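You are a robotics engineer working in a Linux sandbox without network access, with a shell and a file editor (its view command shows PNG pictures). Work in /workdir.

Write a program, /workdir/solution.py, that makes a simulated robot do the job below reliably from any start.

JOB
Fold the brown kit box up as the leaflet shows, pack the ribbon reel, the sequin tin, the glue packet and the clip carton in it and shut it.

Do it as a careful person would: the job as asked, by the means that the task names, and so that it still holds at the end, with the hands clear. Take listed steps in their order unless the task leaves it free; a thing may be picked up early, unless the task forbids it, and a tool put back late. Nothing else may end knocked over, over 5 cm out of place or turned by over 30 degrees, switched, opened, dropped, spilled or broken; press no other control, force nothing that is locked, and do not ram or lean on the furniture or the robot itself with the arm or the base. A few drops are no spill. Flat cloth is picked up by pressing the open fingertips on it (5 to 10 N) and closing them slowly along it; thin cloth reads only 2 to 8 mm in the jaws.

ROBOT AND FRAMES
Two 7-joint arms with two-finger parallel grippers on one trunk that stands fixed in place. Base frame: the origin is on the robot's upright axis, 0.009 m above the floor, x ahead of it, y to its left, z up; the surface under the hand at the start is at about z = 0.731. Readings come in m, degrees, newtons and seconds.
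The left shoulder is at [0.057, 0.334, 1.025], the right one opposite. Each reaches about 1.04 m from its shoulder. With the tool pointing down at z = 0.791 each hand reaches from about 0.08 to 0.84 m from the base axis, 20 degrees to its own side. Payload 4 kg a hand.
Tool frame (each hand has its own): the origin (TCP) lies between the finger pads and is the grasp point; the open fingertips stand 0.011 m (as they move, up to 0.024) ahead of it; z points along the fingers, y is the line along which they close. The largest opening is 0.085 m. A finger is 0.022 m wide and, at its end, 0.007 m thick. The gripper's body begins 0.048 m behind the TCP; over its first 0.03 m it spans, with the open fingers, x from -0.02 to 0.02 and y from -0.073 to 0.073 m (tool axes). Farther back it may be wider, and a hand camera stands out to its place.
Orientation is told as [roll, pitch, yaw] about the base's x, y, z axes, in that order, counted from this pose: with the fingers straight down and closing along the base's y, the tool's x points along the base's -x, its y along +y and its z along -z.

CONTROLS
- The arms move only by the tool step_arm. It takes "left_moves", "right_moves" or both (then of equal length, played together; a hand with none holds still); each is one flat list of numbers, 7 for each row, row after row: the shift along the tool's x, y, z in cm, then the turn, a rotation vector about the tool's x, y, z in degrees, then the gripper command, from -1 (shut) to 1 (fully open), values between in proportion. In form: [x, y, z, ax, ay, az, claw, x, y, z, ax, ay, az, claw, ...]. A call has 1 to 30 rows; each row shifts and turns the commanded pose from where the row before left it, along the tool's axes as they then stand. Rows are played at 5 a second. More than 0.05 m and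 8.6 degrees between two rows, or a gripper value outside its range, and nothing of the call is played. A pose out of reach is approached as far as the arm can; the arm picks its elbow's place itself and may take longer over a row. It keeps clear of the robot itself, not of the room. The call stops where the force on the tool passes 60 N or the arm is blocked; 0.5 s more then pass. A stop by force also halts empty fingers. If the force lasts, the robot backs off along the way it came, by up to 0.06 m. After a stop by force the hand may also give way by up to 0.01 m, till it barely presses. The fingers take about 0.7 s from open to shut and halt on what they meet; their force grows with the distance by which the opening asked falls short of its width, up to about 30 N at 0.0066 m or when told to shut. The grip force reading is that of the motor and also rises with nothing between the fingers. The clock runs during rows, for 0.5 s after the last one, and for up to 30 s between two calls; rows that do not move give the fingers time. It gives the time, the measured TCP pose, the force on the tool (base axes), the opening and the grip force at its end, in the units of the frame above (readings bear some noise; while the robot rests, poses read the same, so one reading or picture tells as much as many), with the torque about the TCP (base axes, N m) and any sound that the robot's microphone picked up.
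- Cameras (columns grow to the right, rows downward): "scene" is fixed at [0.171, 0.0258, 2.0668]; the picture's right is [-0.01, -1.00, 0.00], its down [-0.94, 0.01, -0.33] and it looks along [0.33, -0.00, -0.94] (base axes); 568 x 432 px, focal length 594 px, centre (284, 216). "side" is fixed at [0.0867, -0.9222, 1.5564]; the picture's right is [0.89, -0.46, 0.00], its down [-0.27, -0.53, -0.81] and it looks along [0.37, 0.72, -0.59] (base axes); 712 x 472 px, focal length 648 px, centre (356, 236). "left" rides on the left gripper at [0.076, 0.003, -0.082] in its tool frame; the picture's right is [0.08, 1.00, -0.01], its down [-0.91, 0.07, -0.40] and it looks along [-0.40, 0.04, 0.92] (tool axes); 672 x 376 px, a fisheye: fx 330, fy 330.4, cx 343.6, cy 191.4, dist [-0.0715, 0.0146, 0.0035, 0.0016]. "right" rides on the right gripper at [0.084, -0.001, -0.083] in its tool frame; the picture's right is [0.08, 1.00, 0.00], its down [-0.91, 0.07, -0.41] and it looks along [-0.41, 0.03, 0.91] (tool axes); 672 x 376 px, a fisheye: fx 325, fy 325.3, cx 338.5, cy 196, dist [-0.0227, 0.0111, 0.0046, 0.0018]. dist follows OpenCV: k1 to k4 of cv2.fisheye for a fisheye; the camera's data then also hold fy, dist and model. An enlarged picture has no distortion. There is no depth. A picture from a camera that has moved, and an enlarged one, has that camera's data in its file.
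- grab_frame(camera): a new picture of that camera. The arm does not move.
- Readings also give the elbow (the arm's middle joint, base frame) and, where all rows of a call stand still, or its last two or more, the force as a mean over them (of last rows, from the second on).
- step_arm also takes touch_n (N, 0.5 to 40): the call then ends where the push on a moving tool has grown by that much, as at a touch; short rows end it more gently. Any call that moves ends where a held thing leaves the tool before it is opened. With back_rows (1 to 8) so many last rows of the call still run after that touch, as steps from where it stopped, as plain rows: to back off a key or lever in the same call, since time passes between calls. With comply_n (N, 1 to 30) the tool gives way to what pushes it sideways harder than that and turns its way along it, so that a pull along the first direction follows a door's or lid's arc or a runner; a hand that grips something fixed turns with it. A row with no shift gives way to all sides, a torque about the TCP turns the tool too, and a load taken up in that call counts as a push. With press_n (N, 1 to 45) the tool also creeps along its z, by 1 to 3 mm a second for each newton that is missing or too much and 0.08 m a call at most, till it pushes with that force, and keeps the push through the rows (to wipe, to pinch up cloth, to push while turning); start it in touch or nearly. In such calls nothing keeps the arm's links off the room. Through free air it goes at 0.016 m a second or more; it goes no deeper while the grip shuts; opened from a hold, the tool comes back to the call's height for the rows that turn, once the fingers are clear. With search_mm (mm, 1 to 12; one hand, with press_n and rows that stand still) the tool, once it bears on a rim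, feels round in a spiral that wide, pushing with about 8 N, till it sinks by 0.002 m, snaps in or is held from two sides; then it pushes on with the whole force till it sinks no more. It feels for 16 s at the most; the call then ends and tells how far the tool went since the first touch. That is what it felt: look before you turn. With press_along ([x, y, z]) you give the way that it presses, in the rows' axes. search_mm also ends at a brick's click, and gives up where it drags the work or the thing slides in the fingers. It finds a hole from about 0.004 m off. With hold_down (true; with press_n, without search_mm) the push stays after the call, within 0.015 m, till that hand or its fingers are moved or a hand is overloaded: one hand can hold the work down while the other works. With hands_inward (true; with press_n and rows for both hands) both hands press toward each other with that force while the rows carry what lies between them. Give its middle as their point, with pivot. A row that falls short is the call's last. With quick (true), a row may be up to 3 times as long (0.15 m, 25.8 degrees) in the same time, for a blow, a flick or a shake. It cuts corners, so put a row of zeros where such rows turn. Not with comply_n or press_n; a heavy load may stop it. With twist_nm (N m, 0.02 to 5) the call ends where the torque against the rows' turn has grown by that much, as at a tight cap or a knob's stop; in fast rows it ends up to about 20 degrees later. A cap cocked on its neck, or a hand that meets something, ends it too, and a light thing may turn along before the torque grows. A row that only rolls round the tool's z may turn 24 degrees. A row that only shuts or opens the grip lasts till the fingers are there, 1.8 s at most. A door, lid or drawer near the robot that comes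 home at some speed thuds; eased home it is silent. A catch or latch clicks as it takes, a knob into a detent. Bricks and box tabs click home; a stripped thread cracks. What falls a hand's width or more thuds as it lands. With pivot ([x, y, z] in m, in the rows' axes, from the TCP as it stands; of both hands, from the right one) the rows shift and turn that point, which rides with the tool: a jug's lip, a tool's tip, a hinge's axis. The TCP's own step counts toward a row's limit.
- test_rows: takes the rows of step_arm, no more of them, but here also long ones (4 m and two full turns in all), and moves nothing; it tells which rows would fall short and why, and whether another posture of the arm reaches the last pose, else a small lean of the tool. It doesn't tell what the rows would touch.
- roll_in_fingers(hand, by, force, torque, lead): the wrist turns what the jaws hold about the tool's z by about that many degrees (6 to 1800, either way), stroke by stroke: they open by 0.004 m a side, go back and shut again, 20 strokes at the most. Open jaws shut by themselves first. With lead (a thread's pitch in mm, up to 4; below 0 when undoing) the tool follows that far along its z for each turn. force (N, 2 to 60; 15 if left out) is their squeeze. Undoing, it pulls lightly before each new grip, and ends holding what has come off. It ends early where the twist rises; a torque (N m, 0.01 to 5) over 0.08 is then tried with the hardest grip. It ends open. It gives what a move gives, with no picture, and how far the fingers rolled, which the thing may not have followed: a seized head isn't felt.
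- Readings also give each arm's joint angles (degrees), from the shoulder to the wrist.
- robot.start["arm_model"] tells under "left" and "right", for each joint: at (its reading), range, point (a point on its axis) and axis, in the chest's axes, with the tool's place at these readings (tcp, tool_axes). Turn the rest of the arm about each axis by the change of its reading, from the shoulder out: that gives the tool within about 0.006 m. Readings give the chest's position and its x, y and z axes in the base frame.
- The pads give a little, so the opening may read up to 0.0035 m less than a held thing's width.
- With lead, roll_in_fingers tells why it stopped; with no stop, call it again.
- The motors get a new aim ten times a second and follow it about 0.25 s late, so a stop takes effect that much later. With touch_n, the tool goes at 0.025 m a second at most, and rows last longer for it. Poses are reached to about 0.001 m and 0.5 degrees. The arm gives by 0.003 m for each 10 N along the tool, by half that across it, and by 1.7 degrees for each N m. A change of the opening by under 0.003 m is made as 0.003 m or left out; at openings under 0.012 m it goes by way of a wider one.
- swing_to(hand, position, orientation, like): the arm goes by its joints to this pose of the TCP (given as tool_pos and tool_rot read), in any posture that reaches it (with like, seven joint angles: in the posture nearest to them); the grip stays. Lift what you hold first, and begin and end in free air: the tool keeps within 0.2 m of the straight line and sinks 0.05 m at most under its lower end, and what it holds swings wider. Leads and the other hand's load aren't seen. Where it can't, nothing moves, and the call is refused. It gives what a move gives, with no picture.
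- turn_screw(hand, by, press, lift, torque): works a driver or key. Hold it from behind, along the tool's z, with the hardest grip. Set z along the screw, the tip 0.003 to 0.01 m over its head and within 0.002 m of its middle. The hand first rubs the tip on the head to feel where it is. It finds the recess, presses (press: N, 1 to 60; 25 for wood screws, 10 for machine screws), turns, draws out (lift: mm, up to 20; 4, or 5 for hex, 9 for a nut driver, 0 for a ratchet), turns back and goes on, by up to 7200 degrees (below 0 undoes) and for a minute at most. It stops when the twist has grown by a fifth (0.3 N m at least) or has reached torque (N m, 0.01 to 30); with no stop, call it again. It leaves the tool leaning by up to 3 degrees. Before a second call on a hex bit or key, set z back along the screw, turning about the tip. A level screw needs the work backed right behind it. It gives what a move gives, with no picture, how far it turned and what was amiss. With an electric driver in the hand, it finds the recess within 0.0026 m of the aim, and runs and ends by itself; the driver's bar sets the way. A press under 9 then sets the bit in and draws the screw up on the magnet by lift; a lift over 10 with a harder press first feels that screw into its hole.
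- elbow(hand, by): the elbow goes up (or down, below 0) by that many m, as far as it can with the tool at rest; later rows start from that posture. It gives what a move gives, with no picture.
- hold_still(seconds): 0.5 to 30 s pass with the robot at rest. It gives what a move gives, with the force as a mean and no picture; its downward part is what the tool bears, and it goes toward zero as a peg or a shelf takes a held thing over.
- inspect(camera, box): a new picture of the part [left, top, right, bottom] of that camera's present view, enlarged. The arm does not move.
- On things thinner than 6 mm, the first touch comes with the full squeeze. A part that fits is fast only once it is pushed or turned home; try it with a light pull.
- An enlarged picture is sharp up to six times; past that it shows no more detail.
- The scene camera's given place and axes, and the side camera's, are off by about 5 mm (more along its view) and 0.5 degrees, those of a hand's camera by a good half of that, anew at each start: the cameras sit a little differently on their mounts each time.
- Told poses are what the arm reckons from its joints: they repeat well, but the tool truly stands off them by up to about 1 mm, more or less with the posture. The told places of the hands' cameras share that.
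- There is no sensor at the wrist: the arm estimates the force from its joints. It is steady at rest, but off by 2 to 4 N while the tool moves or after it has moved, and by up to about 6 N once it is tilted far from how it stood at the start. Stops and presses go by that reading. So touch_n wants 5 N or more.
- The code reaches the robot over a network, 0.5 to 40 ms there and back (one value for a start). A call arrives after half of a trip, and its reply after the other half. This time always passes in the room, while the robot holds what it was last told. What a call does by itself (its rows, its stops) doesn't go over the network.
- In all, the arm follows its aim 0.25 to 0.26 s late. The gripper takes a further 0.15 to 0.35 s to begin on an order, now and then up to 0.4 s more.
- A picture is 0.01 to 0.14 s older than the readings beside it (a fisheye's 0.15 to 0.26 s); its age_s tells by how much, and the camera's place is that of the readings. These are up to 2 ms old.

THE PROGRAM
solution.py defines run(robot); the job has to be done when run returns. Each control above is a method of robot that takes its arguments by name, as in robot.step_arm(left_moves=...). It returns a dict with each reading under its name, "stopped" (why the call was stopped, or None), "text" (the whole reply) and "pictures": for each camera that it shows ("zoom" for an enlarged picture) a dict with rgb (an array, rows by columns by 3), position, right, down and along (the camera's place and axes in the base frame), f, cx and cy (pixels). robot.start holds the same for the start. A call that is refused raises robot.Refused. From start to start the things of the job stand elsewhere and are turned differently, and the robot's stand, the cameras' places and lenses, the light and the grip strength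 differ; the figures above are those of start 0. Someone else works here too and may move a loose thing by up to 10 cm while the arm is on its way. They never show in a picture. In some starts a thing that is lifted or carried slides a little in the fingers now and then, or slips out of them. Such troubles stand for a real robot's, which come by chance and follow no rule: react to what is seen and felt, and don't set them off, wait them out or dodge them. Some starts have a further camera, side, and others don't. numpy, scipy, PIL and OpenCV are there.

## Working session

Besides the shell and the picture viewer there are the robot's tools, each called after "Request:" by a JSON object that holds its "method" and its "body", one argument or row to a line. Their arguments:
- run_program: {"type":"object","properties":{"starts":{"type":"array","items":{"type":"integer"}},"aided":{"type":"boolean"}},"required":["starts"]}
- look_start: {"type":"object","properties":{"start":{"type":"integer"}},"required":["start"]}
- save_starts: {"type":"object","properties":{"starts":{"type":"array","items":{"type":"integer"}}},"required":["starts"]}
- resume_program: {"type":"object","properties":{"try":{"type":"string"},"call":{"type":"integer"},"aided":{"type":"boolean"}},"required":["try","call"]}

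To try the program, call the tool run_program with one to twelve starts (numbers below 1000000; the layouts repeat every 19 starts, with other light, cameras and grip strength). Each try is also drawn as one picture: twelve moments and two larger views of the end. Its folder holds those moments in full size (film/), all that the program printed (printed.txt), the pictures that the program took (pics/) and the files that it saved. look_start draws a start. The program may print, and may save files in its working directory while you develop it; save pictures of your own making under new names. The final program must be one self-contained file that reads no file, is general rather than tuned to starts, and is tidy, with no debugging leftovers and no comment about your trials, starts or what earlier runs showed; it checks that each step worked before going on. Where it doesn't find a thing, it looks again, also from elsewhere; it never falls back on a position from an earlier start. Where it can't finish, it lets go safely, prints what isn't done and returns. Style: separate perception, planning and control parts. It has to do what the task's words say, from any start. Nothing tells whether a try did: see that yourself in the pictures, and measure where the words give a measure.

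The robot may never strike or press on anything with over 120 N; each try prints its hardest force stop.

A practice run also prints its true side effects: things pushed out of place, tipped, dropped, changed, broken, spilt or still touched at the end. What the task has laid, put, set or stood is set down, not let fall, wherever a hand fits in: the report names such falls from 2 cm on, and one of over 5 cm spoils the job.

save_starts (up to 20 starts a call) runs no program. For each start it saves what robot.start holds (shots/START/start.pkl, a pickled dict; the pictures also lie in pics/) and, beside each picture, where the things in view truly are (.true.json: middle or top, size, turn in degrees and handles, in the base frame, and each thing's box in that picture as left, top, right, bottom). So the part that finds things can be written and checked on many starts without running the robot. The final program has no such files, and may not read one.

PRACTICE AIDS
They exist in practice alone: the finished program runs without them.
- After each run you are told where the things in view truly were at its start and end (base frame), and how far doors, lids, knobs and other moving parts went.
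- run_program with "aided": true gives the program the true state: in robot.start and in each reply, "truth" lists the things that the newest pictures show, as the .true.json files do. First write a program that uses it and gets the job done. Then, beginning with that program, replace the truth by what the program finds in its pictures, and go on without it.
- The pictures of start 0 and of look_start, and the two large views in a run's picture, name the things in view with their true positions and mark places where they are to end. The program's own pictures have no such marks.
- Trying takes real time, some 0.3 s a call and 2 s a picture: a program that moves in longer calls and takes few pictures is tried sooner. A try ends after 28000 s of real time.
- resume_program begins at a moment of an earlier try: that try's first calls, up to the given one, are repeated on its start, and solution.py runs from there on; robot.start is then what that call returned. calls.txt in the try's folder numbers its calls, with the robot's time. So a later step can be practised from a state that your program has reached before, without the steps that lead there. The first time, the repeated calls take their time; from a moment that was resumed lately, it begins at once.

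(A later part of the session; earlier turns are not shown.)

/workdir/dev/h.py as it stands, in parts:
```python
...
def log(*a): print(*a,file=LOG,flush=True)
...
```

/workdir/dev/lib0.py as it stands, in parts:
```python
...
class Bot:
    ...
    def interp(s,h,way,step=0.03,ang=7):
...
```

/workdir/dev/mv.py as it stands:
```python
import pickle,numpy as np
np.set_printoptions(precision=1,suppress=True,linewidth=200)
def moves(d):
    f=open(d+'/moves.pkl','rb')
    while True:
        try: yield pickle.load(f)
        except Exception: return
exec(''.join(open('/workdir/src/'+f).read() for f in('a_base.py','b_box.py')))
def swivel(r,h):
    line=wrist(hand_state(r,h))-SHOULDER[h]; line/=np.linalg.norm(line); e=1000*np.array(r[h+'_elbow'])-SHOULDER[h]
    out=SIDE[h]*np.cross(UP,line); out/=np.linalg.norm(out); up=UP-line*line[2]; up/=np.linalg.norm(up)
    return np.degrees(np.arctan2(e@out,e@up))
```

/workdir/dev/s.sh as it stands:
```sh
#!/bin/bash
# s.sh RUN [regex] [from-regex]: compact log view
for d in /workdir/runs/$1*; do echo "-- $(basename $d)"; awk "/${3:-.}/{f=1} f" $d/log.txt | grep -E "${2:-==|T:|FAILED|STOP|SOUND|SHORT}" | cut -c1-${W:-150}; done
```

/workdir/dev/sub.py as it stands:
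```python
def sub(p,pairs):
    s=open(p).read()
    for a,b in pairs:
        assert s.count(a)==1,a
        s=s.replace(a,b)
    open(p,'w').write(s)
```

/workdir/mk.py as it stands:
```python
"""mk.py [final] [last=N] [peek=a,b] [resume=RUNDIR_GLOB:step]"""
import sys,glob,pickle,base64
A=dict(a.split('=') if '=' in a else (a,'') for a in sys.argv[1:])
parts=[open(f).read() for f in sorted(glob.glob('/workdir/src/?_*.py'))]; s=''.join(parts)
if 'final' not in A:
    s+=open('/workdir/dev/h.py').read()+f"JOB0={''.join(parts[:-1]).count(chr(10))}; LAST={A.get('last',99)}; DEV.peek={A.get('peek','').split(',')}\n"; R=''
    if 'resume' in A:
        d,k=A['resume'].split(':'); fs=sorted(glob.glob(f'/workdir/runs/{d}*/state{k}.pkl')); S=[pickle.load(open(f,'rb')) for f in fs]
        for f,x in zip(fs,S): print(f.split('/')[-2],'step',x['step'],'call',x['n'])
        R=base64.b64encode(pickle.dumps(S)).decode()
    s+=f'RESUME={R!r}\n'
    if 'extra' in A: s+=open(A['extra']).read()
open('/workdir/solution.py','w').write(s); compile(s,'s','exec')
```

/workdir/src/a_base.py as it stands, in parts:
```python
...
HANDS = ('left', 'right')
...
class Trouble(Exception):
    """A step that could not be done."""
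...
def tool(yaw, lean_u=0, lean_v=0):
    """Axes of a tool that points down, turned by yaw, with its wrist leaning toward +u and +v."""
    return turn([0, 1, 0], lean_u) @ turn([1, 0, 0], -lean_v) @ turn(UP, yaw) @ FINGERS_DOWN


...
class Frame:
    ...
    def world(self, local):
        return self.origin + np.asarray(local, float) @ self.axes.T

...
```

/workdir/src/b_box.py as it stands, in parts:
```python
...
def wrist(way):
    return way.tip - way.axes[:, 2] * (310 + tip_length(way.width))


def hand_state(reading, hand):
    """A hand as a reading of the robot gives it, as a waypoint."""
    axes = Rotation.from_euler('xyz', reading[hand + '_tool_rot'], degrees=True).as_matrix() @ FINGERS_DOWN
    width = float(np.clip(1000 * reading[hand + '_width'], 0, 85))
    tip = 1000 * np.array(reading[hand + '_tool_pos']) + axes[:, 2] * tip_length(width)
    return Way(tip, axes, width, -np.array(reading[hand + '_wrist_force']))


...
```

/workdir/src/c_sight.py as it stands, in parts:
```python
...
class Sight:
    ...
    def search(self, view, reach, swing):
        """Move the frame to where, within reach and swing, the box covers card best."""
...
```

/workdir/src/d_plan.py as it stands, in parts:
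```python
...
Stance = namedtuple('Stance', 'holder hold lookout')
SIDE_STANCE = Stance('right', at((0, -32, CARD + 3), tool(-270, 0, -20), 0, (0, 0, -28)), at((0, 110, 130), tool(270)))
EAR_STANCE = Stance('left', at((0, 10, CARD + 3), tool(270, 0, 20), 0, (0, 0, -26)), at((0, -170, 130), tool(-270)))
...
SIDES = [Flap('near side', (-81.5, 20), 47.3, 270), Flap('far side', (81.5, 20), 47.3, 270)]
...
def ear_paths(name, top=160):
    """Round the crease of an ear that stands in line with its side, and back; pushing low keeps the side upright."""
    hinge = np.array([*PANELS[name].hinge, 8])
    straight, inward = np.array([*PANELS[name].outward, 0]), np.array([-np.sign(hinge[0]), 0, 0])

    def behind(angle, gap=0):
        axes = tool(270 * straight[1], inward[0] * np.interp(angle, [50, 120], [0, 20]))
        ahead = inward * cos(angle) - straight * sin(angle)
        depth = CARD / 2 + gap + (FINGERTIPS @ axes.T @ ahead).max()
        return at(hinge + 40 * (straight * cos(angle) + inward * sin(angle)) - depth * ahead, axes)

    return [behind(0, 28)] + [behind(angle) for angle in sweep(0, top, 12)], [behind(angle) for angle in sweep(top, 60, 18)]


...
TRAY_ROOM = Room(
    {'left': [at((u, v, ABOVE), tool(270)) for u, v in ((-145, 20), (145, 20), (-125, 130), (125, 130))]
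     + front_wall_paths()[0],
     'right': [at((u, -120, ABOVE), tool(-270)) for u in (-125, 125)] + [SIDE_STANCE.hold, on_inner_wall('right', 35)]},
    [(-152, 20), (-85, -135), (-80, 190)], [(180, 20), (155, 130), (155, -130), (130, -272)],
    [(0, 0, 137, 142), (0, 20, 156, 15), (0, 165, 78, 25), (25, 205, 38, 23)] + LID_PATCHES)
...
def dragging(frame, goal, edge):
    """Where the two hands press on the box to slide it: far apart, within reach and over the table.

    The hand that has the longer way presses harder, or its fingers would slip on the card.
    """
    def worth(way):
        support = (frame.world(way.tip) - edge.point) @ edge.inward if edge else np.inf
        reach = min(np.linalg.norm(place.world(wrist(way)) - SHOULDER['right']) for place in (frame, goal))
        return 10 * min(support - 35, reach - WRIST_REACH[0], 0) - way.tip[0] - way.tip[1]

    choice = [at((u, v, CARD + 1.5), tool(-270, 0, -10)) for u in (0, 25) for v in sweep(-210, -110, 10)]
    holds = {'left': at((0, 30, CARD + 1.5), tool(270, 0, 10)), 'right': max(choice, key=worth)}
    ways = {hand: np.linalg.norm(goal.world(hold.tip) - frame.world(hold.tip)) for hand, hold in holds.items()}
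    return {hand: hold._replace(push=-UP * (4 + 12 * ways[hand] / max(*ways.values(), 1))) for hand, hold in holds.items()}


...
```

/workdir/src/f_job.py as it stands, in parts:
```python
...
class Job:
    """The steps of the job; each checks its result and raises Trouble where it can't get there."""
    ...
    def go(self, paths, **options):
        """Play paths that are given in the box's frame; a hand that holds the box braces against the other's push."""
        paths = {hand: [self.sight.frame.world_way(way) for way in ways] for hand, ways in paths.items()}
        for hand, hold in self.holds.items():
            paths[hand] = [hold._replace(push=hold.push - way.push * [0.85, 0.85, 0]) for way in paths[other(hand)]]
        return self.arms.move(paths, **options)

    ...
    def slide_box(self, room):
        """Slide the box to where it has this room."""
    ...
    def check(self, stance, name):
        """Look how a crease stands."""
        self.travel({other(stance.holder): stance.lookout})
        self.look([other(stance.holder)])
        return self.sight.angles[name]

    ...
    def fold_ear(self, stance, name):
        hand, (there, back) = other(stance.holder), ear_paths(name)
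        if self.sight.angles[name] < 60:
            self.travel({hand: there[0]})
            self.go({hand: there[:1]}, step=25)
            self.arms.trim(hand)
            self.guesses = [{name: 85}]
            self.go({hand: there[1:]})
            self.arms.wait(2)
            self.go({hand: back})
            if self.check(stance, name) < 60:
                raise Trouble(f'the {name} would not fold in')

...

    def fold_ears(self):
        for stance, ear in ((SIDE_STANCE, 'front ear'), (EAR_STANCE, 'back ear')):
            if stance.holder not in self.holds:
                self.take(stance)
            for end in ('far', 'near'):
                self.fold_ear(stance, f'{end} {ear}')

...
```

View /workdir/pics/a.png

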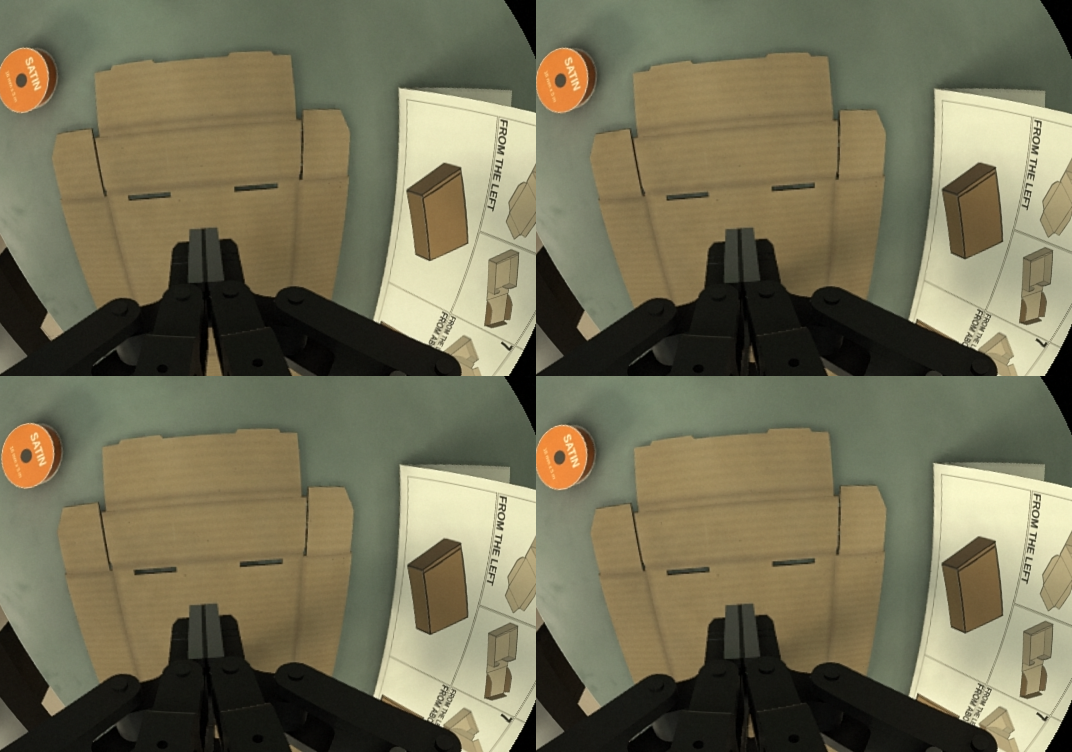

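Request:
{"method": "resume_program", "body": {
  "try": "059_start191",
  "call": 190
}}

```text
start 191: the program ran to its end; ended at 348 s after 2 calls; force stops 1, the hardest at 62 N; side effects: kit box is still touched; kit box lid is still touched; picture: runs/063_start191/film.png
truly, at the start (base frame, m): brown kit box middle [0.425, 0.105, 0.735], turned 156.0 degrees; ribbon reel middle [0.437, 0.362, 0.742], turned -88.0 degrees; brown kit box inside top [0.424, 0.103, 0.736], turned 156.0 degrees; sequin tin middle [0.529, 0.384, 0.744], turned -91.0 degrees; glue packet middle [0.398, -0.291, 0.744], turned -116.0 degrees; clip carton middle [0.497, -0.324, 0.743], turned -125.0 degrees; brown kit box left back ear middle [0.477, -0.038, 0.735], turned to 0.0 degrees (shut 90.0, open 0.0); brown kit box left lid wing middle [0.425, -0.134, 0.735], turned to 0.0 degrees (shut 90.0, open 0.0); brown kit box left side middle [0.522, 0.063, 0.735], turned to -0.0 degrees (shut 90.0, open 0.0); brown kit box back wall middle [0.381, 0.003, 0.735], turned to -0.0 degrees (shut 90.0, open 0.0); brown kit box lid middle [0.338, -0.093, 0.735], turned to -0.0 degrees (shut 90.0, open 0.0); brown kit box inner wall middle [0.491, 0.256, 0.735], turned to 0.0 degrees (shut 90.0, open 0.0); brown kit box wall top middle [0.48, 0.232, 0.735], turned to -0.0 degrees (shut 90.0, open 0.0); brown kit box right front ear middle [0.373, 0.25, 0.735], turned to -0.0 degrees (shut 90.0, open 0.0); brown kit box front wall middle [0.469, 0.206, 0.735], turned to -0.0 degrees (shut 90.0, open 0.0); box leaflet middle [0.752, 0.096, 0.866], turned -104.0 degrees
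truly, at the end (base frame, m): brown kit box middle [0.429, 0.051, 0.735], turned 148.0 degrees; ribbon reel middle [0.437, 0.362, 0.742], turned -88.0 degrees; brown kit box inside top [0.428, 0.049, 0.736], turned 148.0 degrees; sequin tin middle [0.529, 0.384, 0.744], turned -91.0 degrees; glue packet middle [0.398, -0.291, 0.744], turned -116.0 degrees; clip carton middle [0.497, -0.324, 0.743], turned -125.0 degrees; brown kit box lid middle [0.316, -0.133, 0.735], turned to 0.0 degrees (shut 90.0, open 0.0); brown kit box inner wall middle [0.471, 0.119, 0.759], turned to 85.3 degrees (shut 90.0, open 0.0); brown kit box front wall middle [0.474, 0.125, 0.759], turned to 89.4 degrees (shut 90.0, open 0.0); brown kit box wall top middle [0.473, 0.122, 0.783], turned to 93.8 degrees (shut 90.0, open 0.0); brown kit box right front ear middle [0.428, 0.149, 0.759], turned to 89.6 degrees (shut 90.0, open 0.0); brown kit box left front ear middle [0.517, 0.095, 0.759], turned to 89.6 degrees (shut 90.0, open 0.0); brown kit box right side middle [0.359, 0.094, 0.759], turned to 89.7 degrees (shut 90.0, open 0.0); brown kit box left side middle [0.498, 0.008, 0.759], turned to 89.8 degrees (shut 90.0, open 0.0); brown kit box right lid wing middle [0.233, -0.086, 0.735], turned to 0.1 degrees (shut 90.0, open 0.0); brown kit box back wall middle [0.371, -0.044, 0.735], turned to -0.0 degrees (shut 90.0, open 0.0)
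truly, parts that move: brown kit box left back ear turns from 90 (shut) to 0 (open) degrees: 0 at the start, -0.5 to 150.5 on the way, 84.2 at the end; brown kit box left lid wing turns from 90 (shut) to 0 (open) degrees: 0 at the start, 0 to 0 on the way, 0 at the end; brown kit box left side turns from 90 (shut) to 0 (open) degrees: -0 at the start, -0 to 92.2 on the way, 89.8 at the end; brown kit box back wall turns from 90 (shut) to 0 (open) degrees: -0 at the start, -0.3 to -0 on the way, -0 at the end; brown kit box lid turns from 90 (shut) to 0 (open) degrees: -0 at the start, -0 to 0.1 on the way, 0 at the end; brown kit box inner wall turns from 90 (shut) to 0 (open) degrees: 0 at the start, 0 to 108.1 on the way, 85.3 at the end; brown kit box wall top turns from 90 (shut) to 0 (open) degrees: -0 at the start, -0 to 93.8 on the way, 93.8 at the end; brown kit box right front ear turns from 90 (shut) to 0 (open) degrees: -0 at the start, -0 to 126.4 on the way, 89.6 at the end
time: 348.2
left_tool_pos: [0.4459, 0.0861, 0.7612]
left_tool_rot: [0.5, -10.1, -119.5]
left_wrist_force: [-0.9, 0.5, 2.7]
left_ft_torque: [-0.06, 0.05, 0.36]
left_width: 0.0
left_grip_force: 19.4
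left_joint angles: [-0.6, 51.7, -41.3, 103.8, 35.8, 38.0, -118.0]
left_elbow: [0.3871, 0.3399, 1.2889]
right_tool_pos: [0.3169, -0.1256, 0.762]
right_tool_rot: [0.6, -10.0, 61.1]
right_wrist_force: [2.0, 1.3, 1.4]
right_ft_torque: [-0.06, 0.14, 0.04]
right_width: 0.0
right_grip_force: 19.4
right_joint angles: [36.0, 33.1, 3.3, 137.7, -84.4, 7.0, -68.4]
right_elbow: [0.2501, -0.1991, 1.377]
left joints allow a turn about the tool's z of: [320.0, -140.0]
right joints allow a turn about the tool's z of: [110.0, -360.0]
chest position: [-0.0, 0.0002, 1.0248]
chest axes: [[1.0, 0.0001, 0.0001], [-0.0001, 1.0, 0.0], [-0.0001, 0.0, 1.0]]
stops so far: 2, the hardest at 62 N
stopped in row 4 (right hand): the force on the tool passed its limit at 62 N (the readings are from after the stop); the commanded pose is now the measured one
```

```bash
cd /workdir && python3 - <<'E'
import re,glob,collections
exec(open('dev/mv.py').read())
J=collections.defaultdict(list)
for d in sorted(glob.glob('runs/05[4-7]_*')+glob.glob('runs/060_*')):
    L=open(d+'/log.txt').read().split('\n'); o=[]; who={}
    for i,l in enumerate(L):
        m=re.match(r'#(\d+) (\w+):',l)
        if m: who[int(m[1])]=m[2]
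        if ' lift:' in l:
            for h,u,v,z,fu,fv,fz in re.findall(r'\|(\w) ([-\d.]+),([-\d.]+),([-\d.]+) f=([-\d]+),([-\d]+),([-\d]+)',l):
                if float(z)<2.6: 
                    nxt=re.search(r'\|'+h+r' [^|]*f=',L[i+1]); o.append(f"{max(abs(int(fu)),abs(int(fv)))}{'' if nxt else '!'}")
    print(d[5:],*o)
    for n,aim,r in moves(d):
        for h in HANDS:
            if r[h+'_tool_pos'][2]<0.83 and n in who: J[who[n],h].append((r[h+'_joint angles'][5],d[5:]))
for k,v in J.items():
    v.sort(key=lambda x:abs(x[0]))
    if abs(v[0][0])<16: print(k,'min|j6| %.0f'%v[0][0],v[0][1],'runs<12:',len({d for a,d in v if abs(a)<12}),'most negative %.0f'%min(v)[0])
E
grep -h "fold_ear:19[0-9]" runs/05[56]*/log.txt | grep -oE "f=[-0-9,]+" | sort | uniq -c | sort -rn | awk '{printf "%s ", $2}' | cut -c1-900
```

```text
054_start1 14 20 14 20 17 22
054_start2 18 19 15 18 20 19
054_start7 19 16 13 20 20 20
054_start9 22 19 16 19 18 20
055_start57 18 22! 20! 19 13 16 20 20
055_start60 18 18 15 19 19 21
055_start61 18 19 15 20 21 23
055_start63 16 20 15 18 19 22
055_start65 19 18 13 19 19 22
055_start67 18 19! 19 15 20 17 24
055_start68 16 20 15 17 18 18
055_start69 19 20 13 19 19 21
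056_start79 17 20! 21 16 18 20 22
056_start82 19 20 17 19 18 23
056_start87 18 17 14 19 20 24
056_start90 19 19 15 18 19 21
056_start91 21 17 13 19 19 19
056_start92 21 18 14 20 19 21
056_start93 18 18 15 20 17 20
056_start94 17 19 13 18 19 22
057_start10 21 21! 22 16 15 20 20
057_start13 18 17 14 21 19 23
057_start5 16 21 13
057_start8 18 19 13 20 17 20
060_start191 17 15 14 20 20 22
060_start197 15 21 14 5! 19 19 19
('hold', 'right') min|j6| 3 056_start91 runs<12: 5 most negative 3
('lift', 'right') min|j6| 8 056_start91 runs<12: 3 most negative 8
('lift', 'left') min|j6| 11 055_start61 runs<12: 1 most negative 11
('fold', 'left') min|j6| 12 055_start61 runs<12: 0 most negative 12
('fold', 'right') min|j6| 10 056_start91 runs<12: 1 most negative 10
('check', 'right') min|j6| 10 056_start91 runs<12: 1 most negative 10
('fold_ear', 'right') min|j6| 10 057_start10 runs<12: 3 most negative 10
('fold_ear', 'left') min|j6| 2 055_start61 runs<12: 9 most negative -2
('hold', 'left') min|j6| 5 057_start10 runs<12: 3 most negative 5
('check', 'left') min|j6| 5 057_start10 runs<12: 3 most negative 5
('raise_front', 'right') min|j6| 11 056_start91 runs<12: 1 most negative 11
('raise_front', 'left') min|j6| 11 057_start10 runs<12: 1 most negative 11
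('press_past_ears', 'left') min|j6| 8 057_start10 runs<12: 2 most negative 8
('press_past_ears', 'right') min|j6| 10 056_start91 runs<12: 1 most negative 10
('let_go', 'left') min|j6| 9 057_start10 runs<12: 2 most negative 9
('slide_box', 'left') min|j6| 14 055_start61 runs<12: 0 most negative 14
('slide_box', 'right') min|j6| 10 056_start91 runs<12: 2 most negative 10
('lift_lid', 'left') min|j6| 6 057_start10 runs<12: 3 most negative 6
('lift_lid', 'right') min|j6| 12 054_start1 runs<12: 0 most negative 12
('fold_back', 'left') min|j6| 6 057_start10 runs<12: 3 most negative 6
('pick', 'right') min|j6| 15 057_start13 runs<12: 0 most negative 15
('swing_lid', 'right') min|j6| 1 054_start1 runs<12: 3 most negative 1
('roll_home', 'left') min|j6| 5 057_start10 runs<12: 1 most negative 5
('roll_home', 'right') min|j6| 1 056_start91 runs<12: 3 most negative 1
('tuck_flap', 'right') min|j6| 9 056_start91 runs<12: 1 most negative 9
f=6,7,1 f=5,8,1 f=5,7,-1 f=5,3,-3 f=4,9,-1 f=4,8,0 f=4,8,-0 f=4,7,-1 f=4,5,0 f=4,5,-2 f=3,8,-0 f=3,7,-3 f=3,7,-0 f=3,6,0 f=2,5,-2 f=1,6,2 f=-6,6,-2 f=-5,9,-1 f=-5,8,-0 f=-5,7,1 f=-5,7,-0 f=-4,6,2 f=-4,6,-1 f=-4,3,1 f=-3,8,1 f=-3,7,1 f=-2,8,-2 f=-2,6,-1 f=-1,6,1 f=-1,6,-0 f=-1,5,0 
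```

```bash
cd /workdir && python3 - <<'E'
import re,glob
exec(open('dev/mv.py').read())
for d in sorted(glob.glob('runs/05[5-7]_*')+glob.glob('runs/060_*')):
    L=open(d+'/log.txt').read(); L=L[L.index('== 1'):L.index('== 2')].split('\n'); M={n:(a,r) for n,a,r in moves(d)}; o=[]
    for i,l in enumerate(L):
        m=re.match(r'#(\d+) lift:\d+ \|l ([-\d.]+),([-\d.]+),([-\d.]+) f=([-\d,]+)',l)
        if m and float(m[4])<2.6:
            ok=re.search(r'\|l [^|]*f=',L[i+1]); err=[x for x in L[:i] if ' err ' in x][-1].split(' err ')[1].split(',')[0]
            n=int(m[1]); r=M[n][1]; w=hand_state(r,'left'); lean=np.degrees(w.axes[:,2]@M[n][0]['left'][1][:,1])*np.sign(float(m[2]))
            o.append(f"{'  ' if ok else '!!'}u={float(m[2])+float(err):.1f} z={m[4]} f={m[5]} ln={lean:.1f}")
    print(d[13:],*o)
E
grep -B1 -A9 -m1 "lift:.*|l 13[0-9]" runs/056_start79/log.txt | cut -c1-130;  grep -A9 -m1 "lift:.*|l 13[0-9]" runs/055_start57/log.txt | cut -c1-130
```

```text
t57   u=-133.7 z=0.3 f=18,0,-6 ln=1.4 !!u=133.3 z=0.4 f=-22,0,-7 ln=2.2 !!u=134.0 z=0.6 f=-20,0,-8 ln=2.4   u=133.7 z=0.4 f=-19,-0,-7 ln=2.1
t60   u=-133.1 z=0.1 f=18,-0,-7 ln=1.2   u=133.8 z=0.3 f=-18,-2,-10 ln=2.4
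t61   u=-134.0 z=0.4 f=18,-1,-9 ln=1.4   u=133.3 z=0.4 f=-19,-0,-8 ln=2.2
t63   u=-133.2 z=0.5 f=16,-0,-8 ln=1.2   u=133.3 z=0.6 f=-20,-1,-6 ln=2.6
t65   u=-133.9 z=0.3 f=19,1,-8 ln=1.4   u=132.4 z=0.1 f=-18,-1,-8 ln=2.5
t67   u=-133.4 z=0.1 f=18,1,-8 ln=0.9 !!u=133.3 z=0.3 f=-19,-2,-8 ln=2.2   u=133.8 z=0.3 f=-19,-4,-8 ln=2.3
t68   u=-133.8 z=0.1 f=16,-0,-9 ln=1.3   u=132.8 z=0.2 f=-20,1,-9 ln=2.5
t69   u=-133.1 z=-0.6 f=19,1,-6 ln=1.2   u=132.9 z=-0.1 f=-20,-1,-8 ln=2.3
t79   u=-133.6 z=0.2 f=17,1,-8 ln=1.1 !!u=134.1 z=0.2 f=-20,-2,-9 ln=2.3   u=134.1 z=0.4 f=-21,-2,-9 ln=2.3
t82   u=-134.0 z=0.5 f=19,0,-10 ln=1.4   u=133.1 z=0.4 f=-20,-1,-8 ln=2.4
t87   u=-133.4 z=0.4 f=18,0,-9 ln=1.3   u=133.3 z=0.4 f=-17,1,-7 ln=2.6
t90   u=-133.7 z=0.7 f=19,-1,-9 ln=1.1   u=132.7 z=0.2 f=-19,-2,-7 ln=2.1
t91   u=-133.8 z=0.4 f=21,0,-7 ln=1.1   u=133.5 z=0.1 f=-17,0,-9 ln=2.5
t92   u=-133.7 z=0.4 f=21,-0,-11 ln=1.3   u=133.2 z=0.5 f=-18,-3,-9 ln=2.2
t93   u=-134.2 z=0.1 f=18,2,-8 ln=1.2   u=132.5 z=0.2 f=-18,-2,-6 ln=2.0
t94   u=-133.9 z=0.2 f=17,-2,-10 ln=1.4   u=133.5 z=0.2 f=-19,-1,-9 ln=2.4
t10   u=-133.4 z=0.5 f=21,-2,-10 ln=0.8 !!u=133.9 z=0.2 f=-21,-1,-9 ln=2.1   u=133.8 z=0.4 f=-22,-3,-8 ln=2.1
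t13   u=-133.4 z=-0.1 f=18,3,-8 ln=0.9   u=132.2 z=0.0 f=-17,0,-6 ln=2.3
t5   u=-134.2 z=0.4 f=16,-0,-9 ln=1.5   u=133.0 z=0.5 f=-21,2,-7 ln=2.4
t8   u=-133.3 z=0.2 f=18,-1,-9 ln=1.1   u=133.7 z=0.4 f=-19,-0,-8 ln=2.4
t191   u=-135.1 z=0.4 f=17,-2,-9 ln=1.3   u=132.2 z=0.0 f=-15,-2,-8 ln=2.2
t197   u=-133.3 z=-0.6 f=15,0,-11 ln=0.9   u=134.2 z=-0.2 f=-21,-2,-8 ln=2.5
#54 lift:158 |l 140.6,20.6,4.6
#55 lift:161 |l 134.3,20.5,0.2 f=-20,-2,-9 |r -1.0,-31.5,6.6 f=10,-2,-26
#56 lift:161 |l 87.9,19.4,31.7 |r -0.2,-33.0,6.5 f=3,0,-26
#57 lift:161 |l 148.6,18.6,52.7 |r -0.1,-33.0,6.5 f=-2,1,-28
#58 fold:182 |l 55.6,19.5,19.1
#60 fold:184 |l 126.7,19.3,22.0
#61 check:165 |l -0,109,130
#63 look:77 left T: box -1.8,-2.3,1.4
  #63 fit 1.00 499.0,65.3,3.0 err 0.4,0.9,-0.0 S+=-1 S-=83(+1)
  #63 fit 0.89 499.3,65.4,3.1 err 0.7,1.0,0.1 S+=52(+52) S-=83
  #63 fit 1.00 499.1,65.3,3.0 err 0.4,0.9,-0.0 S+=-1(-1) S-=83(+1)
#62 lift:159 |l 133.5,20.9,0.4 f=-22,0,-7 |r -1.7,-31.0,6.6 f=10,-2,-31
#63 lift:159 |l 87.9,20.8,30.1 |r -1.5,-32.8,6.5 f=2,-1,-30
#64 lift:159 |l 149.0,20.3,53.6
#65 fold:180 |l 55.0,19.5,18.6
#67 fold:182 |l 125.4,19.5,22.4
#68 check:163 |l 0,110,131
#70 look:77 left T: box -2.4,-1.4,1.5
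  #70 fit 0.99 557.4,44.0,5.2 err 0.2,0.0,0.2 S+=-1 S-=84(+1)
  #70 fit 0.89 557.6,44.1,5.3 err 0.4,0.1,0.2 S+=56(+56) S-=83
  #70 fit 0.99 557.4,44.0,5.2 err 0.2,0.0,0.2 S+=-1 S-=84
```

```bash
cd /workdir && python3 - <<'E'
exec(open('dev/sub.py').read())
sub('src/d_plan.py',[
("tool(-270, 0, -20), 0, (0, 0, -28))","tool(-270, 0, -20), 0, (0, 0, -36))"),
('''    """Round the crease of an ear that stands in line with its side, and back; pushing low keeps the side upright."""
''','''    """Round the crease of an ear that stands in line with its side, and back.

    Pushing low keeps the side upright; a slight rise takes the ear over the base's crease and slots.
    """
'''),
('''        return at(hinge + 40 * (straight * cos(angle) + inward * sin(angle)) - depth * ahead, axes)
''','''        rise = np.interp(angle, [40, 80, 105, 140], [0, 4, 4, 0])
        return at(hinge + 40 * (straight * cos(angle) + inward * sin(angle)) - depth * ahead + rise * UP, axes)
'''),
('''    """Where the two hands press on the box to slide it: far apart, within reach and over the table.
''','''    """Where the two hands press on the box to slide it: far apart, over the table and with their wrists bent.
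'''),
('''        reach = min(np.linalg.norm(place.world(wrist(way)) - SHOULDER['right']) for place in (frame, goal))
        return 10 * min(support - 35, reach - WRIST_REACH[0], 0) - way.tip[0] - way.tip[1]
''','''        return 10 * min(support - 35, 0) - way.tip[0] - way.tip[1]
'''),
("at((u, v, CARD + 1.5), tool(-270, 0, -10))","at((u, v, CARD + 3), tool(-270, 10, -10))"),
("at((0, 30, CARD + 1.5), tool(270, 0, 10))","at((0, 30, CARD + 2.5), tool(270, 6, 10))"),
])
sub('src/f_job.py',[
('''            self.guesses = [{name: 85}]
            self.go({hand: there[1:]})
''','''            if self.go({hand: there[1:]}, touch_n=18):
                raise Trouble(f'the {name} caught on something')
            self.guesses = [{name: 85}]
'''),
('''    def fold_ears(self):
''','''    def fold_ears(self):
        if not self.holds:
            self.slide_box(TRAY_ROOM)
''')])
E
cat > dev/x_lift.py <<'E'
# lift threshold experiment
_lift=Job.lift
def lift(s,hand,flap,**k):
    if flap not in SIDES: return _lift(s,hand,flap,**k)
    for f in (11,13,15,17,19,21,23):
        _lift(s,hand,flap,first=f,force=f); g=s.guesses; a=s.check(SIDE_STANCE,flap.name); s.guesses=g; log('LIFT',flap.name,f,round(a))
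        if a>15: break
Job.lift=lift
E
python3 dev/mock.py $(seq 0 18) | grep -vE "roll_home|LANE|calls|folded" | paste -sd' '; python3 mk.py last=3 extra=dev/x_lift.py
```

```text
start 0 start 1 start 2 start 3 start 4 start 5 start 6 start 7 start 8 start 9 start 10 start 11 start 12 start 13 start 14 start 15 start 16 start 17 start 18
```

Request:
{"method": "run_program", "body": {
  "starts": [197,79,57,2],
  "aided": true
}}

```text
start 197: the program ran to its end; ended at 257 s after 139 calls; force stops 0; side effects: none; picture: runs/064_start197/film.png
truly, at the start (base frame, m): brown kit box middle [0.478, 0.134, 0.743], turned 170.0 degrees; ribbon reel middle [0.378, 0.349, 0.751], turned -88.0 degrees; brown kit box inside top [0.478, 0.132, 0.744], turned 170.0 degrees; sequin tin middle [0.514, 0.401, 0.751], turned -102.0 degrees; glue packet middle [0.433, -0.349, 0.752], turned -99.0 degrees; clip carton middle [0.496, -0.291, 0.75], turned -112.0 degrees; brown kit box left lid wing middle [0.534, -0.099, 0.743], turned to 0.0 degrees (shut 90.0, open 0.0); brown kit box lid flap middle [0.422, -0.179, 0.743], turned to 0.0 degrees (shut 90.0, open 0.0); brown kit box front wall middle [0.497, 0.243, 0.743], turned to -0.0 degrees (shut 90.0, open 0.0); brown kit box wall top middle [0.502, 0.27, 0.743], turned to -0.0 degrees (shut 90.0, open 0.0); brown kit box lid middle [0.44, -0.079, 0.743], turned to 0.0 degrees (shut 90.0, open 0.0); brown kit box inner wall middle [0.507, 0.296, 0.743], turned to 0.0 degrees (shut 90.0, open 0.0); brown kit box right front ear middle [0.394, 0.263, 0.743], turned to -0.0 degrees (shut 90.0, open 0.0); brown kit box left front ear middle [0.602, 0.226, 0.743], turned to -0.0 degrees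 (shut 90.0, open 0.0); brown kit box right side middle [0.374, 0.152, 0.743], turned to 0.0 degrees (shut 90.0, open 0.0); brown kit box left back ear middle [0.563, 0.007, 0.743], turned to 0.0 degrees (shut 90.0, open 0.0)
truly, at the end (base frame, m): brown kit box middle [0.478, 0.134, 0.743], turned 170.0 degrees; ribbon reel middle [0.378, 0.349, 0.751], turned -88.0 degrees; brown kit box inside top [0.478, 0.132, 0.744], turned 170.0 degrees; sequin tin middle [0.514, 0.401, 0.751], turned -102.0 degrees; glue packet middle [0.433, -0.349, 0.752], turned -99.0 degrees; clip carton middle [0.496, -0.291, 0.75], turned -112.0 degrees; brown kit box wall top middle [0.493, 0.216, 0.791], turned to 90.5 degrees (shut 90.0, open 0.0); brown kit box inner wall middle [0.492, 0.213, 0.767], turned to 88.6 degrees (shut 90.0, open 0.0); brown kit box front wall middle [0.494, 0.22, 0.767], turned to 89.4 degrees (shut 90.0, open 0.0); brown kit box right front ear middle [0.441, 0.225, 0.767], turned to 89.6 degrees (shut 90.0, open 0.0); brown kit box left front ear middle [0.545, 0.207, 0.767], turned to 89.6 degrees (shut 90.0, open 0.0); brown kit box right side middle [0.398, 0.148, 0.767], turned to 89.5 degrees (shut 90.0, open 0.0); brown kit box left side middle [0.559, 0.12, 0.767], turned to 89.5 degrees (shut 90.0, open 0.0); brown kit box lid middle [0.441, -0.079, 0.743], turned to -0.0 degrees (shut 90.0, open 0.0); brown kit box right back ear middle [0.41, 0.059, 0.767], turned to 83.6 degrees (shut 90.0, open 0.0); brown kit box back wall middle [0.459, 0.025, 0.743], turned to 0.0 degrees (shut 90.0, open 0.0)
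truly, parts that move: brown kit box left lid wing turns from 90 (shut) to 0 (open) degrees: 0 at the start, 0 to 0 on the way, 0 at the end; brown kit box lid flap turns from 90 (shut) to 0 (open) degrees: 0 at the start, 0 to 0 on the way, 0 at the end; brown kit box front wall turns from 90 (shut) to 0 (open) degrees: -0 at the start, -0.1 to 91.5 on the way, 89.4 at the end; brown kit box wall top turns from 90 (shut) to 0 (open) degrees: -0 at the start, -0.1 to 91.7 on the way, 90.5 at the end; brown kit box lid turns from 90 (shut) to 0 (open) degrees: 0 at the start, 0 to 0 on the way, -0 at the end; brown kit box inner wall turns from 90 (shut) to 0 (open) degrees: 0 at the start, 0 to 116.5 on the way, 88.6 at the end; brown kit box right front ear turns from 90 (shut) to 0 (open) degrees: -0 at the start, -11.1 to 154 on the way, 89.6 at the end; brown kit box left front ear turns from 90 (shut) to 0 (open) degrees: -0 at the start, -9.5 to 155.3 on the way, 89.6 at the end
The box is folded, packed and shut.

start 79: the program ran to its end; ended at 269 s after 148 calls; force stops 0; side effects: none; picture: runs/064_start79/film.png
truly, at the start (base frame, m): brown kit box middle [0.509, 0.063, 0.738], turned -179.0 degrees; ribbon reel middle [0.453, 0.348, 0.746], turned -100.0 degrees; brown kit box inside top [0.509, 0.062, 0.739], turned -179.0 degrees; sequin tin middle [0.614, 0.291, 0.746], turned -102.0 degrees; glue packet middle [0.398, -0.414, 0.747], turned -72.0 degrees; clip carton middle [0.515, -0.374, 0.745], turned -87.0 degrees; brown kit box lid flap middle [0.516, -0.254, 0.738], turned to 0.0 degrees (shut 90.0, open 0.0); brown kit box lid middle [0.514, -0.153, 0.738], turned to 0.0 degrees (shut 90.0, open 0.0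); brown kit box right lid wing middle [0.418, -0.158, 0.738], turned to 0.0 degrees (shut 90.0, open 0.0); brown kit box right front ear middle [0.401, 0.173, 0.738], turned to -0.0 degrees (shut 90.0, open 0.0); brown kit box left lid wing middle [0.609, -0.154, 0.738], turned to 0.0 degrees (shut 90.0, open 0.0); brown kit box front wall middle [0.506, 0.174, 0.738], turned to -0.0 degrees (shut 90.0, open 0.0); brown kit box wall top middle [0.505, 0.202, 0.738], turned to -0.0 degrees (shut 90.0, open 0.0); brown kit box right side middle [0.403, 0.061, 0.738], turned to 0.0 degrees (shut 90.0, open 0.0); brown kit box inner wall middle [0.505, 0.228, 0.738], turned to 0.0 degrees (shut 90.0, open 0.0); brown kit box back wall middle [0.511, -0.047, 0.738], turned to -0.0 degrees (shut 90.0, open 0.0)
truly, at the end (base frame, m): brown kit box middle [0.5, 0.068, 0.738], turned -178.0 degrees; ribbon reel middle [0.453, 0.348, 0.746], turned -100.0 degrees; brown kit box inside top [0.5, 0.066, 0.739], turned -178.0 degrees; sequin tin middle [0.614, 0.291, 0.746], turned -102.0 degrees; glue packet middle [0.398, -0.414, 0.747], turned -72.0 degrees; clip carton middle [0.515, -0.374, 0.745], turned -87.0 degrees; brown kit box wall top middle [0.496, 0.152, 0.786], turned to 91.9 degrees (shut 90.0, open 0.0); brown kit box inner wall middle [0.496, 0.148, 0.762], turned to 87.2 degrees (shut 90.0, open 0.0); brown kit box front wall middle [0.496, 0.155, 0.762], turned to 89.4 degrees (shut 90.0, open 0.0); brown kit box right front ear middle [0.444, 0.149, 0.762], turned to 89.6 degrees (shut 90.0, open 0.0); brown kit box right side middle [0.418, 0.065, 0.762], turned to 89.6 degrees (shut 90.0, open 0.0); brown kit box left side middle [0.581, 0.072, 0.762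], turned to 89.6 degrees (shut 90.0, open 0.0); brown kit box lid middle [0.509, -0.148, 0.738], turned to -0.0 degrees (shut 90.0, open 0.0); brown kit box right back ear middle [0.449, -0.02, 0.762], turned to 84.6 degrees (shut 90.0, open 0.0); brown kit box back wall middle [0.505, -0.043, 0.738], turned to 0.0 degrees (shut 90.0, open 0.0); brown kit box left back ear middle [0.558, -0.015, 0.762], turned to 85.7 degrees (shut 90.0, open 0.0)
truly, parts that move: brown kit box lid flap turns from 90 (shut) to 0 (open) degrees: 0 at the start, 0 to 0 on the way, 0 at the end; brown kit box lid turns from 90 (shut) to 0 (open) degrees: 0 at the start, 0 to 0 on the way, -0 at the end; brown kit box right lid wing turns from 90 (shut) to 0 (open) degrees: 0 at the start, 0 to 0 on the way, 0 at the end; brown kit box right front ear turns from 90 (shut) to 0 (open) degrees: -0 at the start, -10.1 to 154.5 on the way, 89.6 at the end; brown kit box left lid wing turns from 90 (shut) to 0 (open) degrees: 0 at the start, 0 to 0 on the way, 0 at the end; brown kit box front wall turns from 90 (shut) to 0 (open) degrees: -0 at the start, -0.1 to 91.6 on the way, 89.4 at the end; brown kit box wall top turns from 90 (shut) to 0 (open) degrees: -0 at the start, -0 to 92.8 on the way, 91.9 at the end; brown kit box right side turns from 90 (shut) to 0 (open) degrees: 0 at the start, 0 to 139.3 on the way, 89.6 at the end
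The box is folded, packed and shut.

start 57: the program ran to its end; ended at 279 s after 157 calls; force stops 0; side effects: none; picture: runs/064_start57/film.png
truly, at the start (base frame, m): brown kit box middle [0.594, 0.102, 0.732], turned 177.0 degrees; ribbon reel middle [0.512, 0.345, 0.74], turned -66.0 degrees; brown kit box inside top [0.594, 0.1, 0.734], turned 177.0 degrees; sequin tin middle [0.617, 0.333, 0.74], turned -93.0 degrees; glue packet middle [0.485, -0.352, 0.74], turned -113.0 degrees; clip carton middle [0.649, -0.341, 0.739], turned -75.0 degrees; brown kit box right lid wing middle [0.489, -0.113, 0.732], turned to 0.0 degrees (shut 90.0, open 0.0); brown kit box lid middle [0.585, -0.114, 0.732], turned to 0.0 degrees (shut 90.0, open 0.0); brown kit box lid flap middle [0.58, -0.215, 0.732], turned to 0.0 degrees (shut 90.0, open 0.0); brown kit box right back ear middle [0.484, -0.003, 0.732], turned to 0.0 degrees (shut 90.0, open 0.0); brown kit box back wall middle [0.589, -0.009, 0.732], turned to -0.0 degrees (shut 90.0, open 0.0); brown kit box left lid wing middle [0.68, -0.121, 0.732], turned to 0.0 degrees (shut 90.0, open 0.0); brown kit box right front ear middle [0.494, 0.219, 0.732], turned to -0.0 degrees (shut 90.0, open 0.0); brown kit box front wall middle [0.599, 0.213, 0.732], turned to -0.0 degrees (shut 90.0, open 0.0); brown kit box wall top middle [0.6, 0.24, 0.732], turned to -0.0 degrees (shut 90.0, open 0.0); brown kit box left back ear middle [0.695, -0.013, 0.732], turned to 0.0 degrees (shut 90.0, open 0.0)
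truly, at the end (base frame, m): brown kit box middle [0.556, 0.044, 0.732], turned -175.0 degrees; ribbon reel middle [0.512, 0.345, 0.74], turned -66.0 degrees; brown kit box inside top [0.557, 0.042, 0.734], turned -175.0 degrees; sequin tin middle [0.617, 0.333, 0.74], turned -93.0 degrees; glue packet middle [0.485, -0.352, 0.74], turned -113.0 degrees; clip carton middle [0.649, -0.341, 0.739], turned -75.0 degrees; brown kit box wall top middle [0.549, 0.127, 0.78], turned to 91.7 degrees (shut 90.0, open 0.0); brown kit box inner wall middle [0.55, 0.123, 0.756], turned to 87.4 degrees (shut 90.0, open 0.0); brown kit box front wall middle [0.549, 0.13, 0.756], turned to 89.4 degrees (shut 90.0, open 0.0); brown kit box left front ear middle [0.601, 0.131, 0.756], turned to 89.6 degrees (shut 90.0, open 0.0); brown kit box right front ear middle [0.497, 0.122, 0.756], turned to 89.6 degrees (shut 90.0, open 0.0); brown kit box left side middle [0.638, 0.051, 0.756], turned to 89.6 degrees (shut 90.0, open 0.0); brown kit box right side middle [0.475, 0.036, 0.756], turned to 89.6 degrees (shut 90.0, open 0.0); brown kit box lid middle [0.575, -0.172, 0.732], turned to -0.0 degrees (shut 90.0, open 0.0); brown kit box right back ear middle [0.509, -0.046, 0.756], turned to 85.5 degrees (shut 90.0, open 0.0); brown kit box left back ear middle [0.618, -0.037, 0.756], turned to 84.8 degrees (shut 90.0, open 0.0)
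truly, parts that move: brown kit box right lid wing turns from 90 (shut) to 0 (open) degrees: 0 at the start, 0 to 0.1 on the way, 0 at the end; brown kit box lid turns from 90 (shut) to 0 (open) degrees: 0 at the start, 0 to 0 on the way, -0 at the end; brown kit box lid flap turns from 90 (shut) to 0 (open) degrees: 0 at the start, 0 to 0 on the way, 0 at the end; brown kit box right back ear turns from 90 (shut) to 0 (open) degrees: 0 at the start, -10.6 to 152.8 on the way, 85.5 at the end; brown kit box back wall turns from 90 (shut) to 0 (open) degrees: -0 at the start, -0 to -0 on the way, -0 at the end; brown kit box left lid wing turns from 90 (shut) to 0 (open) degrees: 0 at the start, 0 to 0.1 on the way, 0.1 at the end; brown kit box right front ear turns from 90 (shut) to 0 (open) degrees: -0 at the start, -10.6 to 155.3 on the way, 89.6 at the end; brown kit box front wall turns from 90 (shut) to 0 (open) degrees: -0 at the start, -0.1 to 91.6 on the way, 89.4 at the end
The box is folded, packed and shut.

start 2: the program ran to its end; ended at 279 s after 157 calls; force stops 0; side effects: none; picture: runs/064_start2/film.png
truly, at the start (base frame, m): brown kit box middle [0.464, 0.129, 0.75], turned 139.0 degrees; ribbon reel middle [0.392, 0.374, 0.757], turned -100.0 degrees; brown kit box inside top [0.463, 0.127, 0.751], turned 139.0 degrees; sequin tin middle [0.503, 0.413, 0.758], turned -72.0 degrees; glue packet middle [0.439, -0.256, 0.758], turned -85.0 degrees; clip carton middle [0.59, -0.278, 0.757], turned -80.0 degrees; brown kit box left back ear middle [0.472, -0.024, 0.75], turned to 0.0 degrees (shut 90.0, open 0.0); brown kit box left lid wing middle [0.393, -0.1, 0.75], turned to 0.0 degrees (shut 90.0, open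 0.0); brown kit box left side middle [0.544, 0.06, 0.75], turned to -0.0 degrees (shut 90.0, open 0.0); brown kit box right front ear middle [0.457, 0.283, 0.75], turned to -0.0 degrees (shut 90.0, open 0.0); brown kit box inner wall middle [0.572, 0.254, 0.75], turned to 0.0 degrees (shut 90.0, open 0.0); brown kit box back wall middle [0.392, 0.045, 0.75], turned to -0.0 degrees (shut 90.0, open 0.0); brown kit box lid middle [0.323, -0.035, 0.75], turned to -0.0 degrees (shut 90.0, open 0.0); brown kit box wall top middle [0.554, 0.233, 0.75], turned to -0.0 degrees (shut 90.0, open 0.0); brown kit box front wall middle [0.536, 0.213, 0.75], turned to -0.0 degrees (shut 90.0, open 0.0); brown kit box lid flap middle [0.257, -0.112, 0.75], turned to -0.0 degrees (shut 90.0, open 0.0)
truly, at the end (base frame, m): brown kit box middle [0.466, 0.128, 0.75], turned 154.0 degrees; ribbon reel middle [0.392, 0.374, 0.757], turned -100.0 degrees; brown kit box inside top [0.466, 0.127, 0.751], turned 154.0 degrees; sequin tin middle [0.503, 0.413, 0.758], turned -72.0 degrees; glue packet middle [0.439, -0.256, 0.758], turned -85.0 degrees; clip carton middle [0.59, -0.278, 0.757], turned -80.0 degrees; brown kit box wall top middle [0.503, 0.203, 0.798], turned to 91.0 degrees (shut 90.0, open 0.0); brown kit box inner wall middle [0.501, 0.2, 0.774], turned to 88.2 degrees (shut 90.0, open 0.0); brown kit box front wall middle [0.504, 0.206, 0.774], turned to 89.4 degrees (shut 90.0, open 0.0); brown kit box right front ear middle [0.456, 0.226, 0.774], turned to 89.6 degrees (shut 90.0, open 0.0); brown kit box left front ear middle [0.55, 0.18, 0.774], turned to 89.6 degrees (shut 90.0, open 0.0); brown kit box right side middle [0.393, 0.164, 0.774], turned to 89.5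 degrees (shut 90.0, open 0.0); brown kit box left side middle [0.54, 0.092, 0.774], turned to 89.5 degrees (shut 90.0, open 0.0); brown kit box lid middle [0.372, -0.066, 0.75], turned to -0.0 degrees (shut 90.0, open 0.0); brown kit box left back ear middle [0.478, 0.027, 0.774], turned to 84.6 degrees (shut 90.0, open 0.0); brown kit box right back ear middle [0.38, 0.075, 0.774], turned to 84.4 degrees (shut 90.0, open 0.0)
truly, parts that move: brown kit box left back ear turns from 90 (shut) to 0 (open) degrees: 0 at the start, -9.8 to 151.1 on the way, 84.6 at the end; brown kit box left lid wing turns from 90 (shut) to 0 (open) degrees: 0 at the start, 0 to 0.1 on the way, 0 at the end; brown kit box left side turns from 90 (shut) to 0 (open) degrees: -0 at the start, -0 to 139.2 on the way, 89.5 at the end; brown kit box right front ear turns from 90 (shut) to 0 (open) degrees: -0 at the start, -14.5 to 154.1 on the way, 89.6 at the end; brown kit box inner wall turns from 90 (shut) to 0 (open) degrees: 0 at the start, 0 to 115 on the way, 88.2 at the end; brown kit box back wall turns from 90 (shut) to 0 (open) degrees: -0 at the start, -0 to -0 on the way, -0 at the end; brown kit box lid turns from 90 (shut) to 0 (open) degrees: -0 at the start, -0 to -0 on the way, -0 at the end; brown kit box wall top turns from 90 (shut) to 0 (open) degrees: -0 at the start, -0 to 91.7 on the way, 91 at the end
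The box is folded, packed and shut.
```

```bash
cd /workdir; W=95 dev/s.sh 064 'LIFT|FAILED|STOP|SOUND|SHORT|look.*T:' | sed -E 's/#[0-9]+ look:[0-9]+ (left|right) T://' | paste -sd'|' | sed 's/|--/\n--/g'
```

```text
-- 064_start197|#18 feel_table:127 |l -0.8,30.3,7.3 STOP in row 7 (left hand): the force on the tool changed by| box -1.7,0.9,0.5| S-=36|LIFT near side 11 41| S-=83| S+=37|LIFT far side 11 41| S+=82| S+=80 FE+=87| S-=80 FE-=86| S+=81 BE+=85| S-=81 BE-=84| C=24|#134 fold_front:274 SOUND click, click| A=89 B=90 C=89 S+=90 S-=90 FE+=90 FE-=90
-- 064_start2|#18 feel_table:127 |l -0.4,30.1,12.9 STOP in row 6 (left hand): the force on the tool changed b| box 6.0,-0.7,-5.6| box 3.4,0.6,-1.8| S-=37|LIFT near side 11 40| S-=84| S+=37|LIFT far side 11 39| S+=83| S+=80 FE+=87| S-=82 FE-=88| S+=81 BE+=85| BE-=84| C=23|#152 fold_front:274 SOUND click, click| A=89 B=91 C=88 S+=90 S-=90 FE+=90 FE-=90
-- 064_start57|#18 feel_table:127 |l 0.7,31.3,-4.2 STOP in row 10 (left hand): the force on the tool changed b| box 9.3,7.0,-2.4| box 3.0,1.6,-0.9| S-=37|LIFT near side 11 40| S-=83 box 1.5,-0.2,-0.0| S+=36|LIFT far side 11 40| S+=82| S+=80 FE+=87| S-=81 FE-=87| S+=82 BE+=85| BE-=86| C=23|#152 fold_front:274 SOUND click, click| A=89 B=92 C=87 S+=90 S-=90 FE+=90 FE-=90
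-- 064_start79|#18 feel_table:127 |l -0.0,29.2,1.0 STOP in row 9 (left hand): the force on the tool changed by| box 2.6,0.1,-0.6| S-=36|LIFT near side 11 39| S-=83 box 1.3,-0.5,-0.1| S+=36|LIFT far side 11 39| S+=82| S+=80 FE+=87| S-=81 FE-=86| S+=81 BE+=86| BE-=85| C=23|#143 fold_front:274 |l -21.1,83.0,50.2 f=0,-8,-37 SOUND click, click| A=89 B=92 C=87 S+=90 S-=90 FE+=90 FE-=90 box 1.2,1.0,0.4
```

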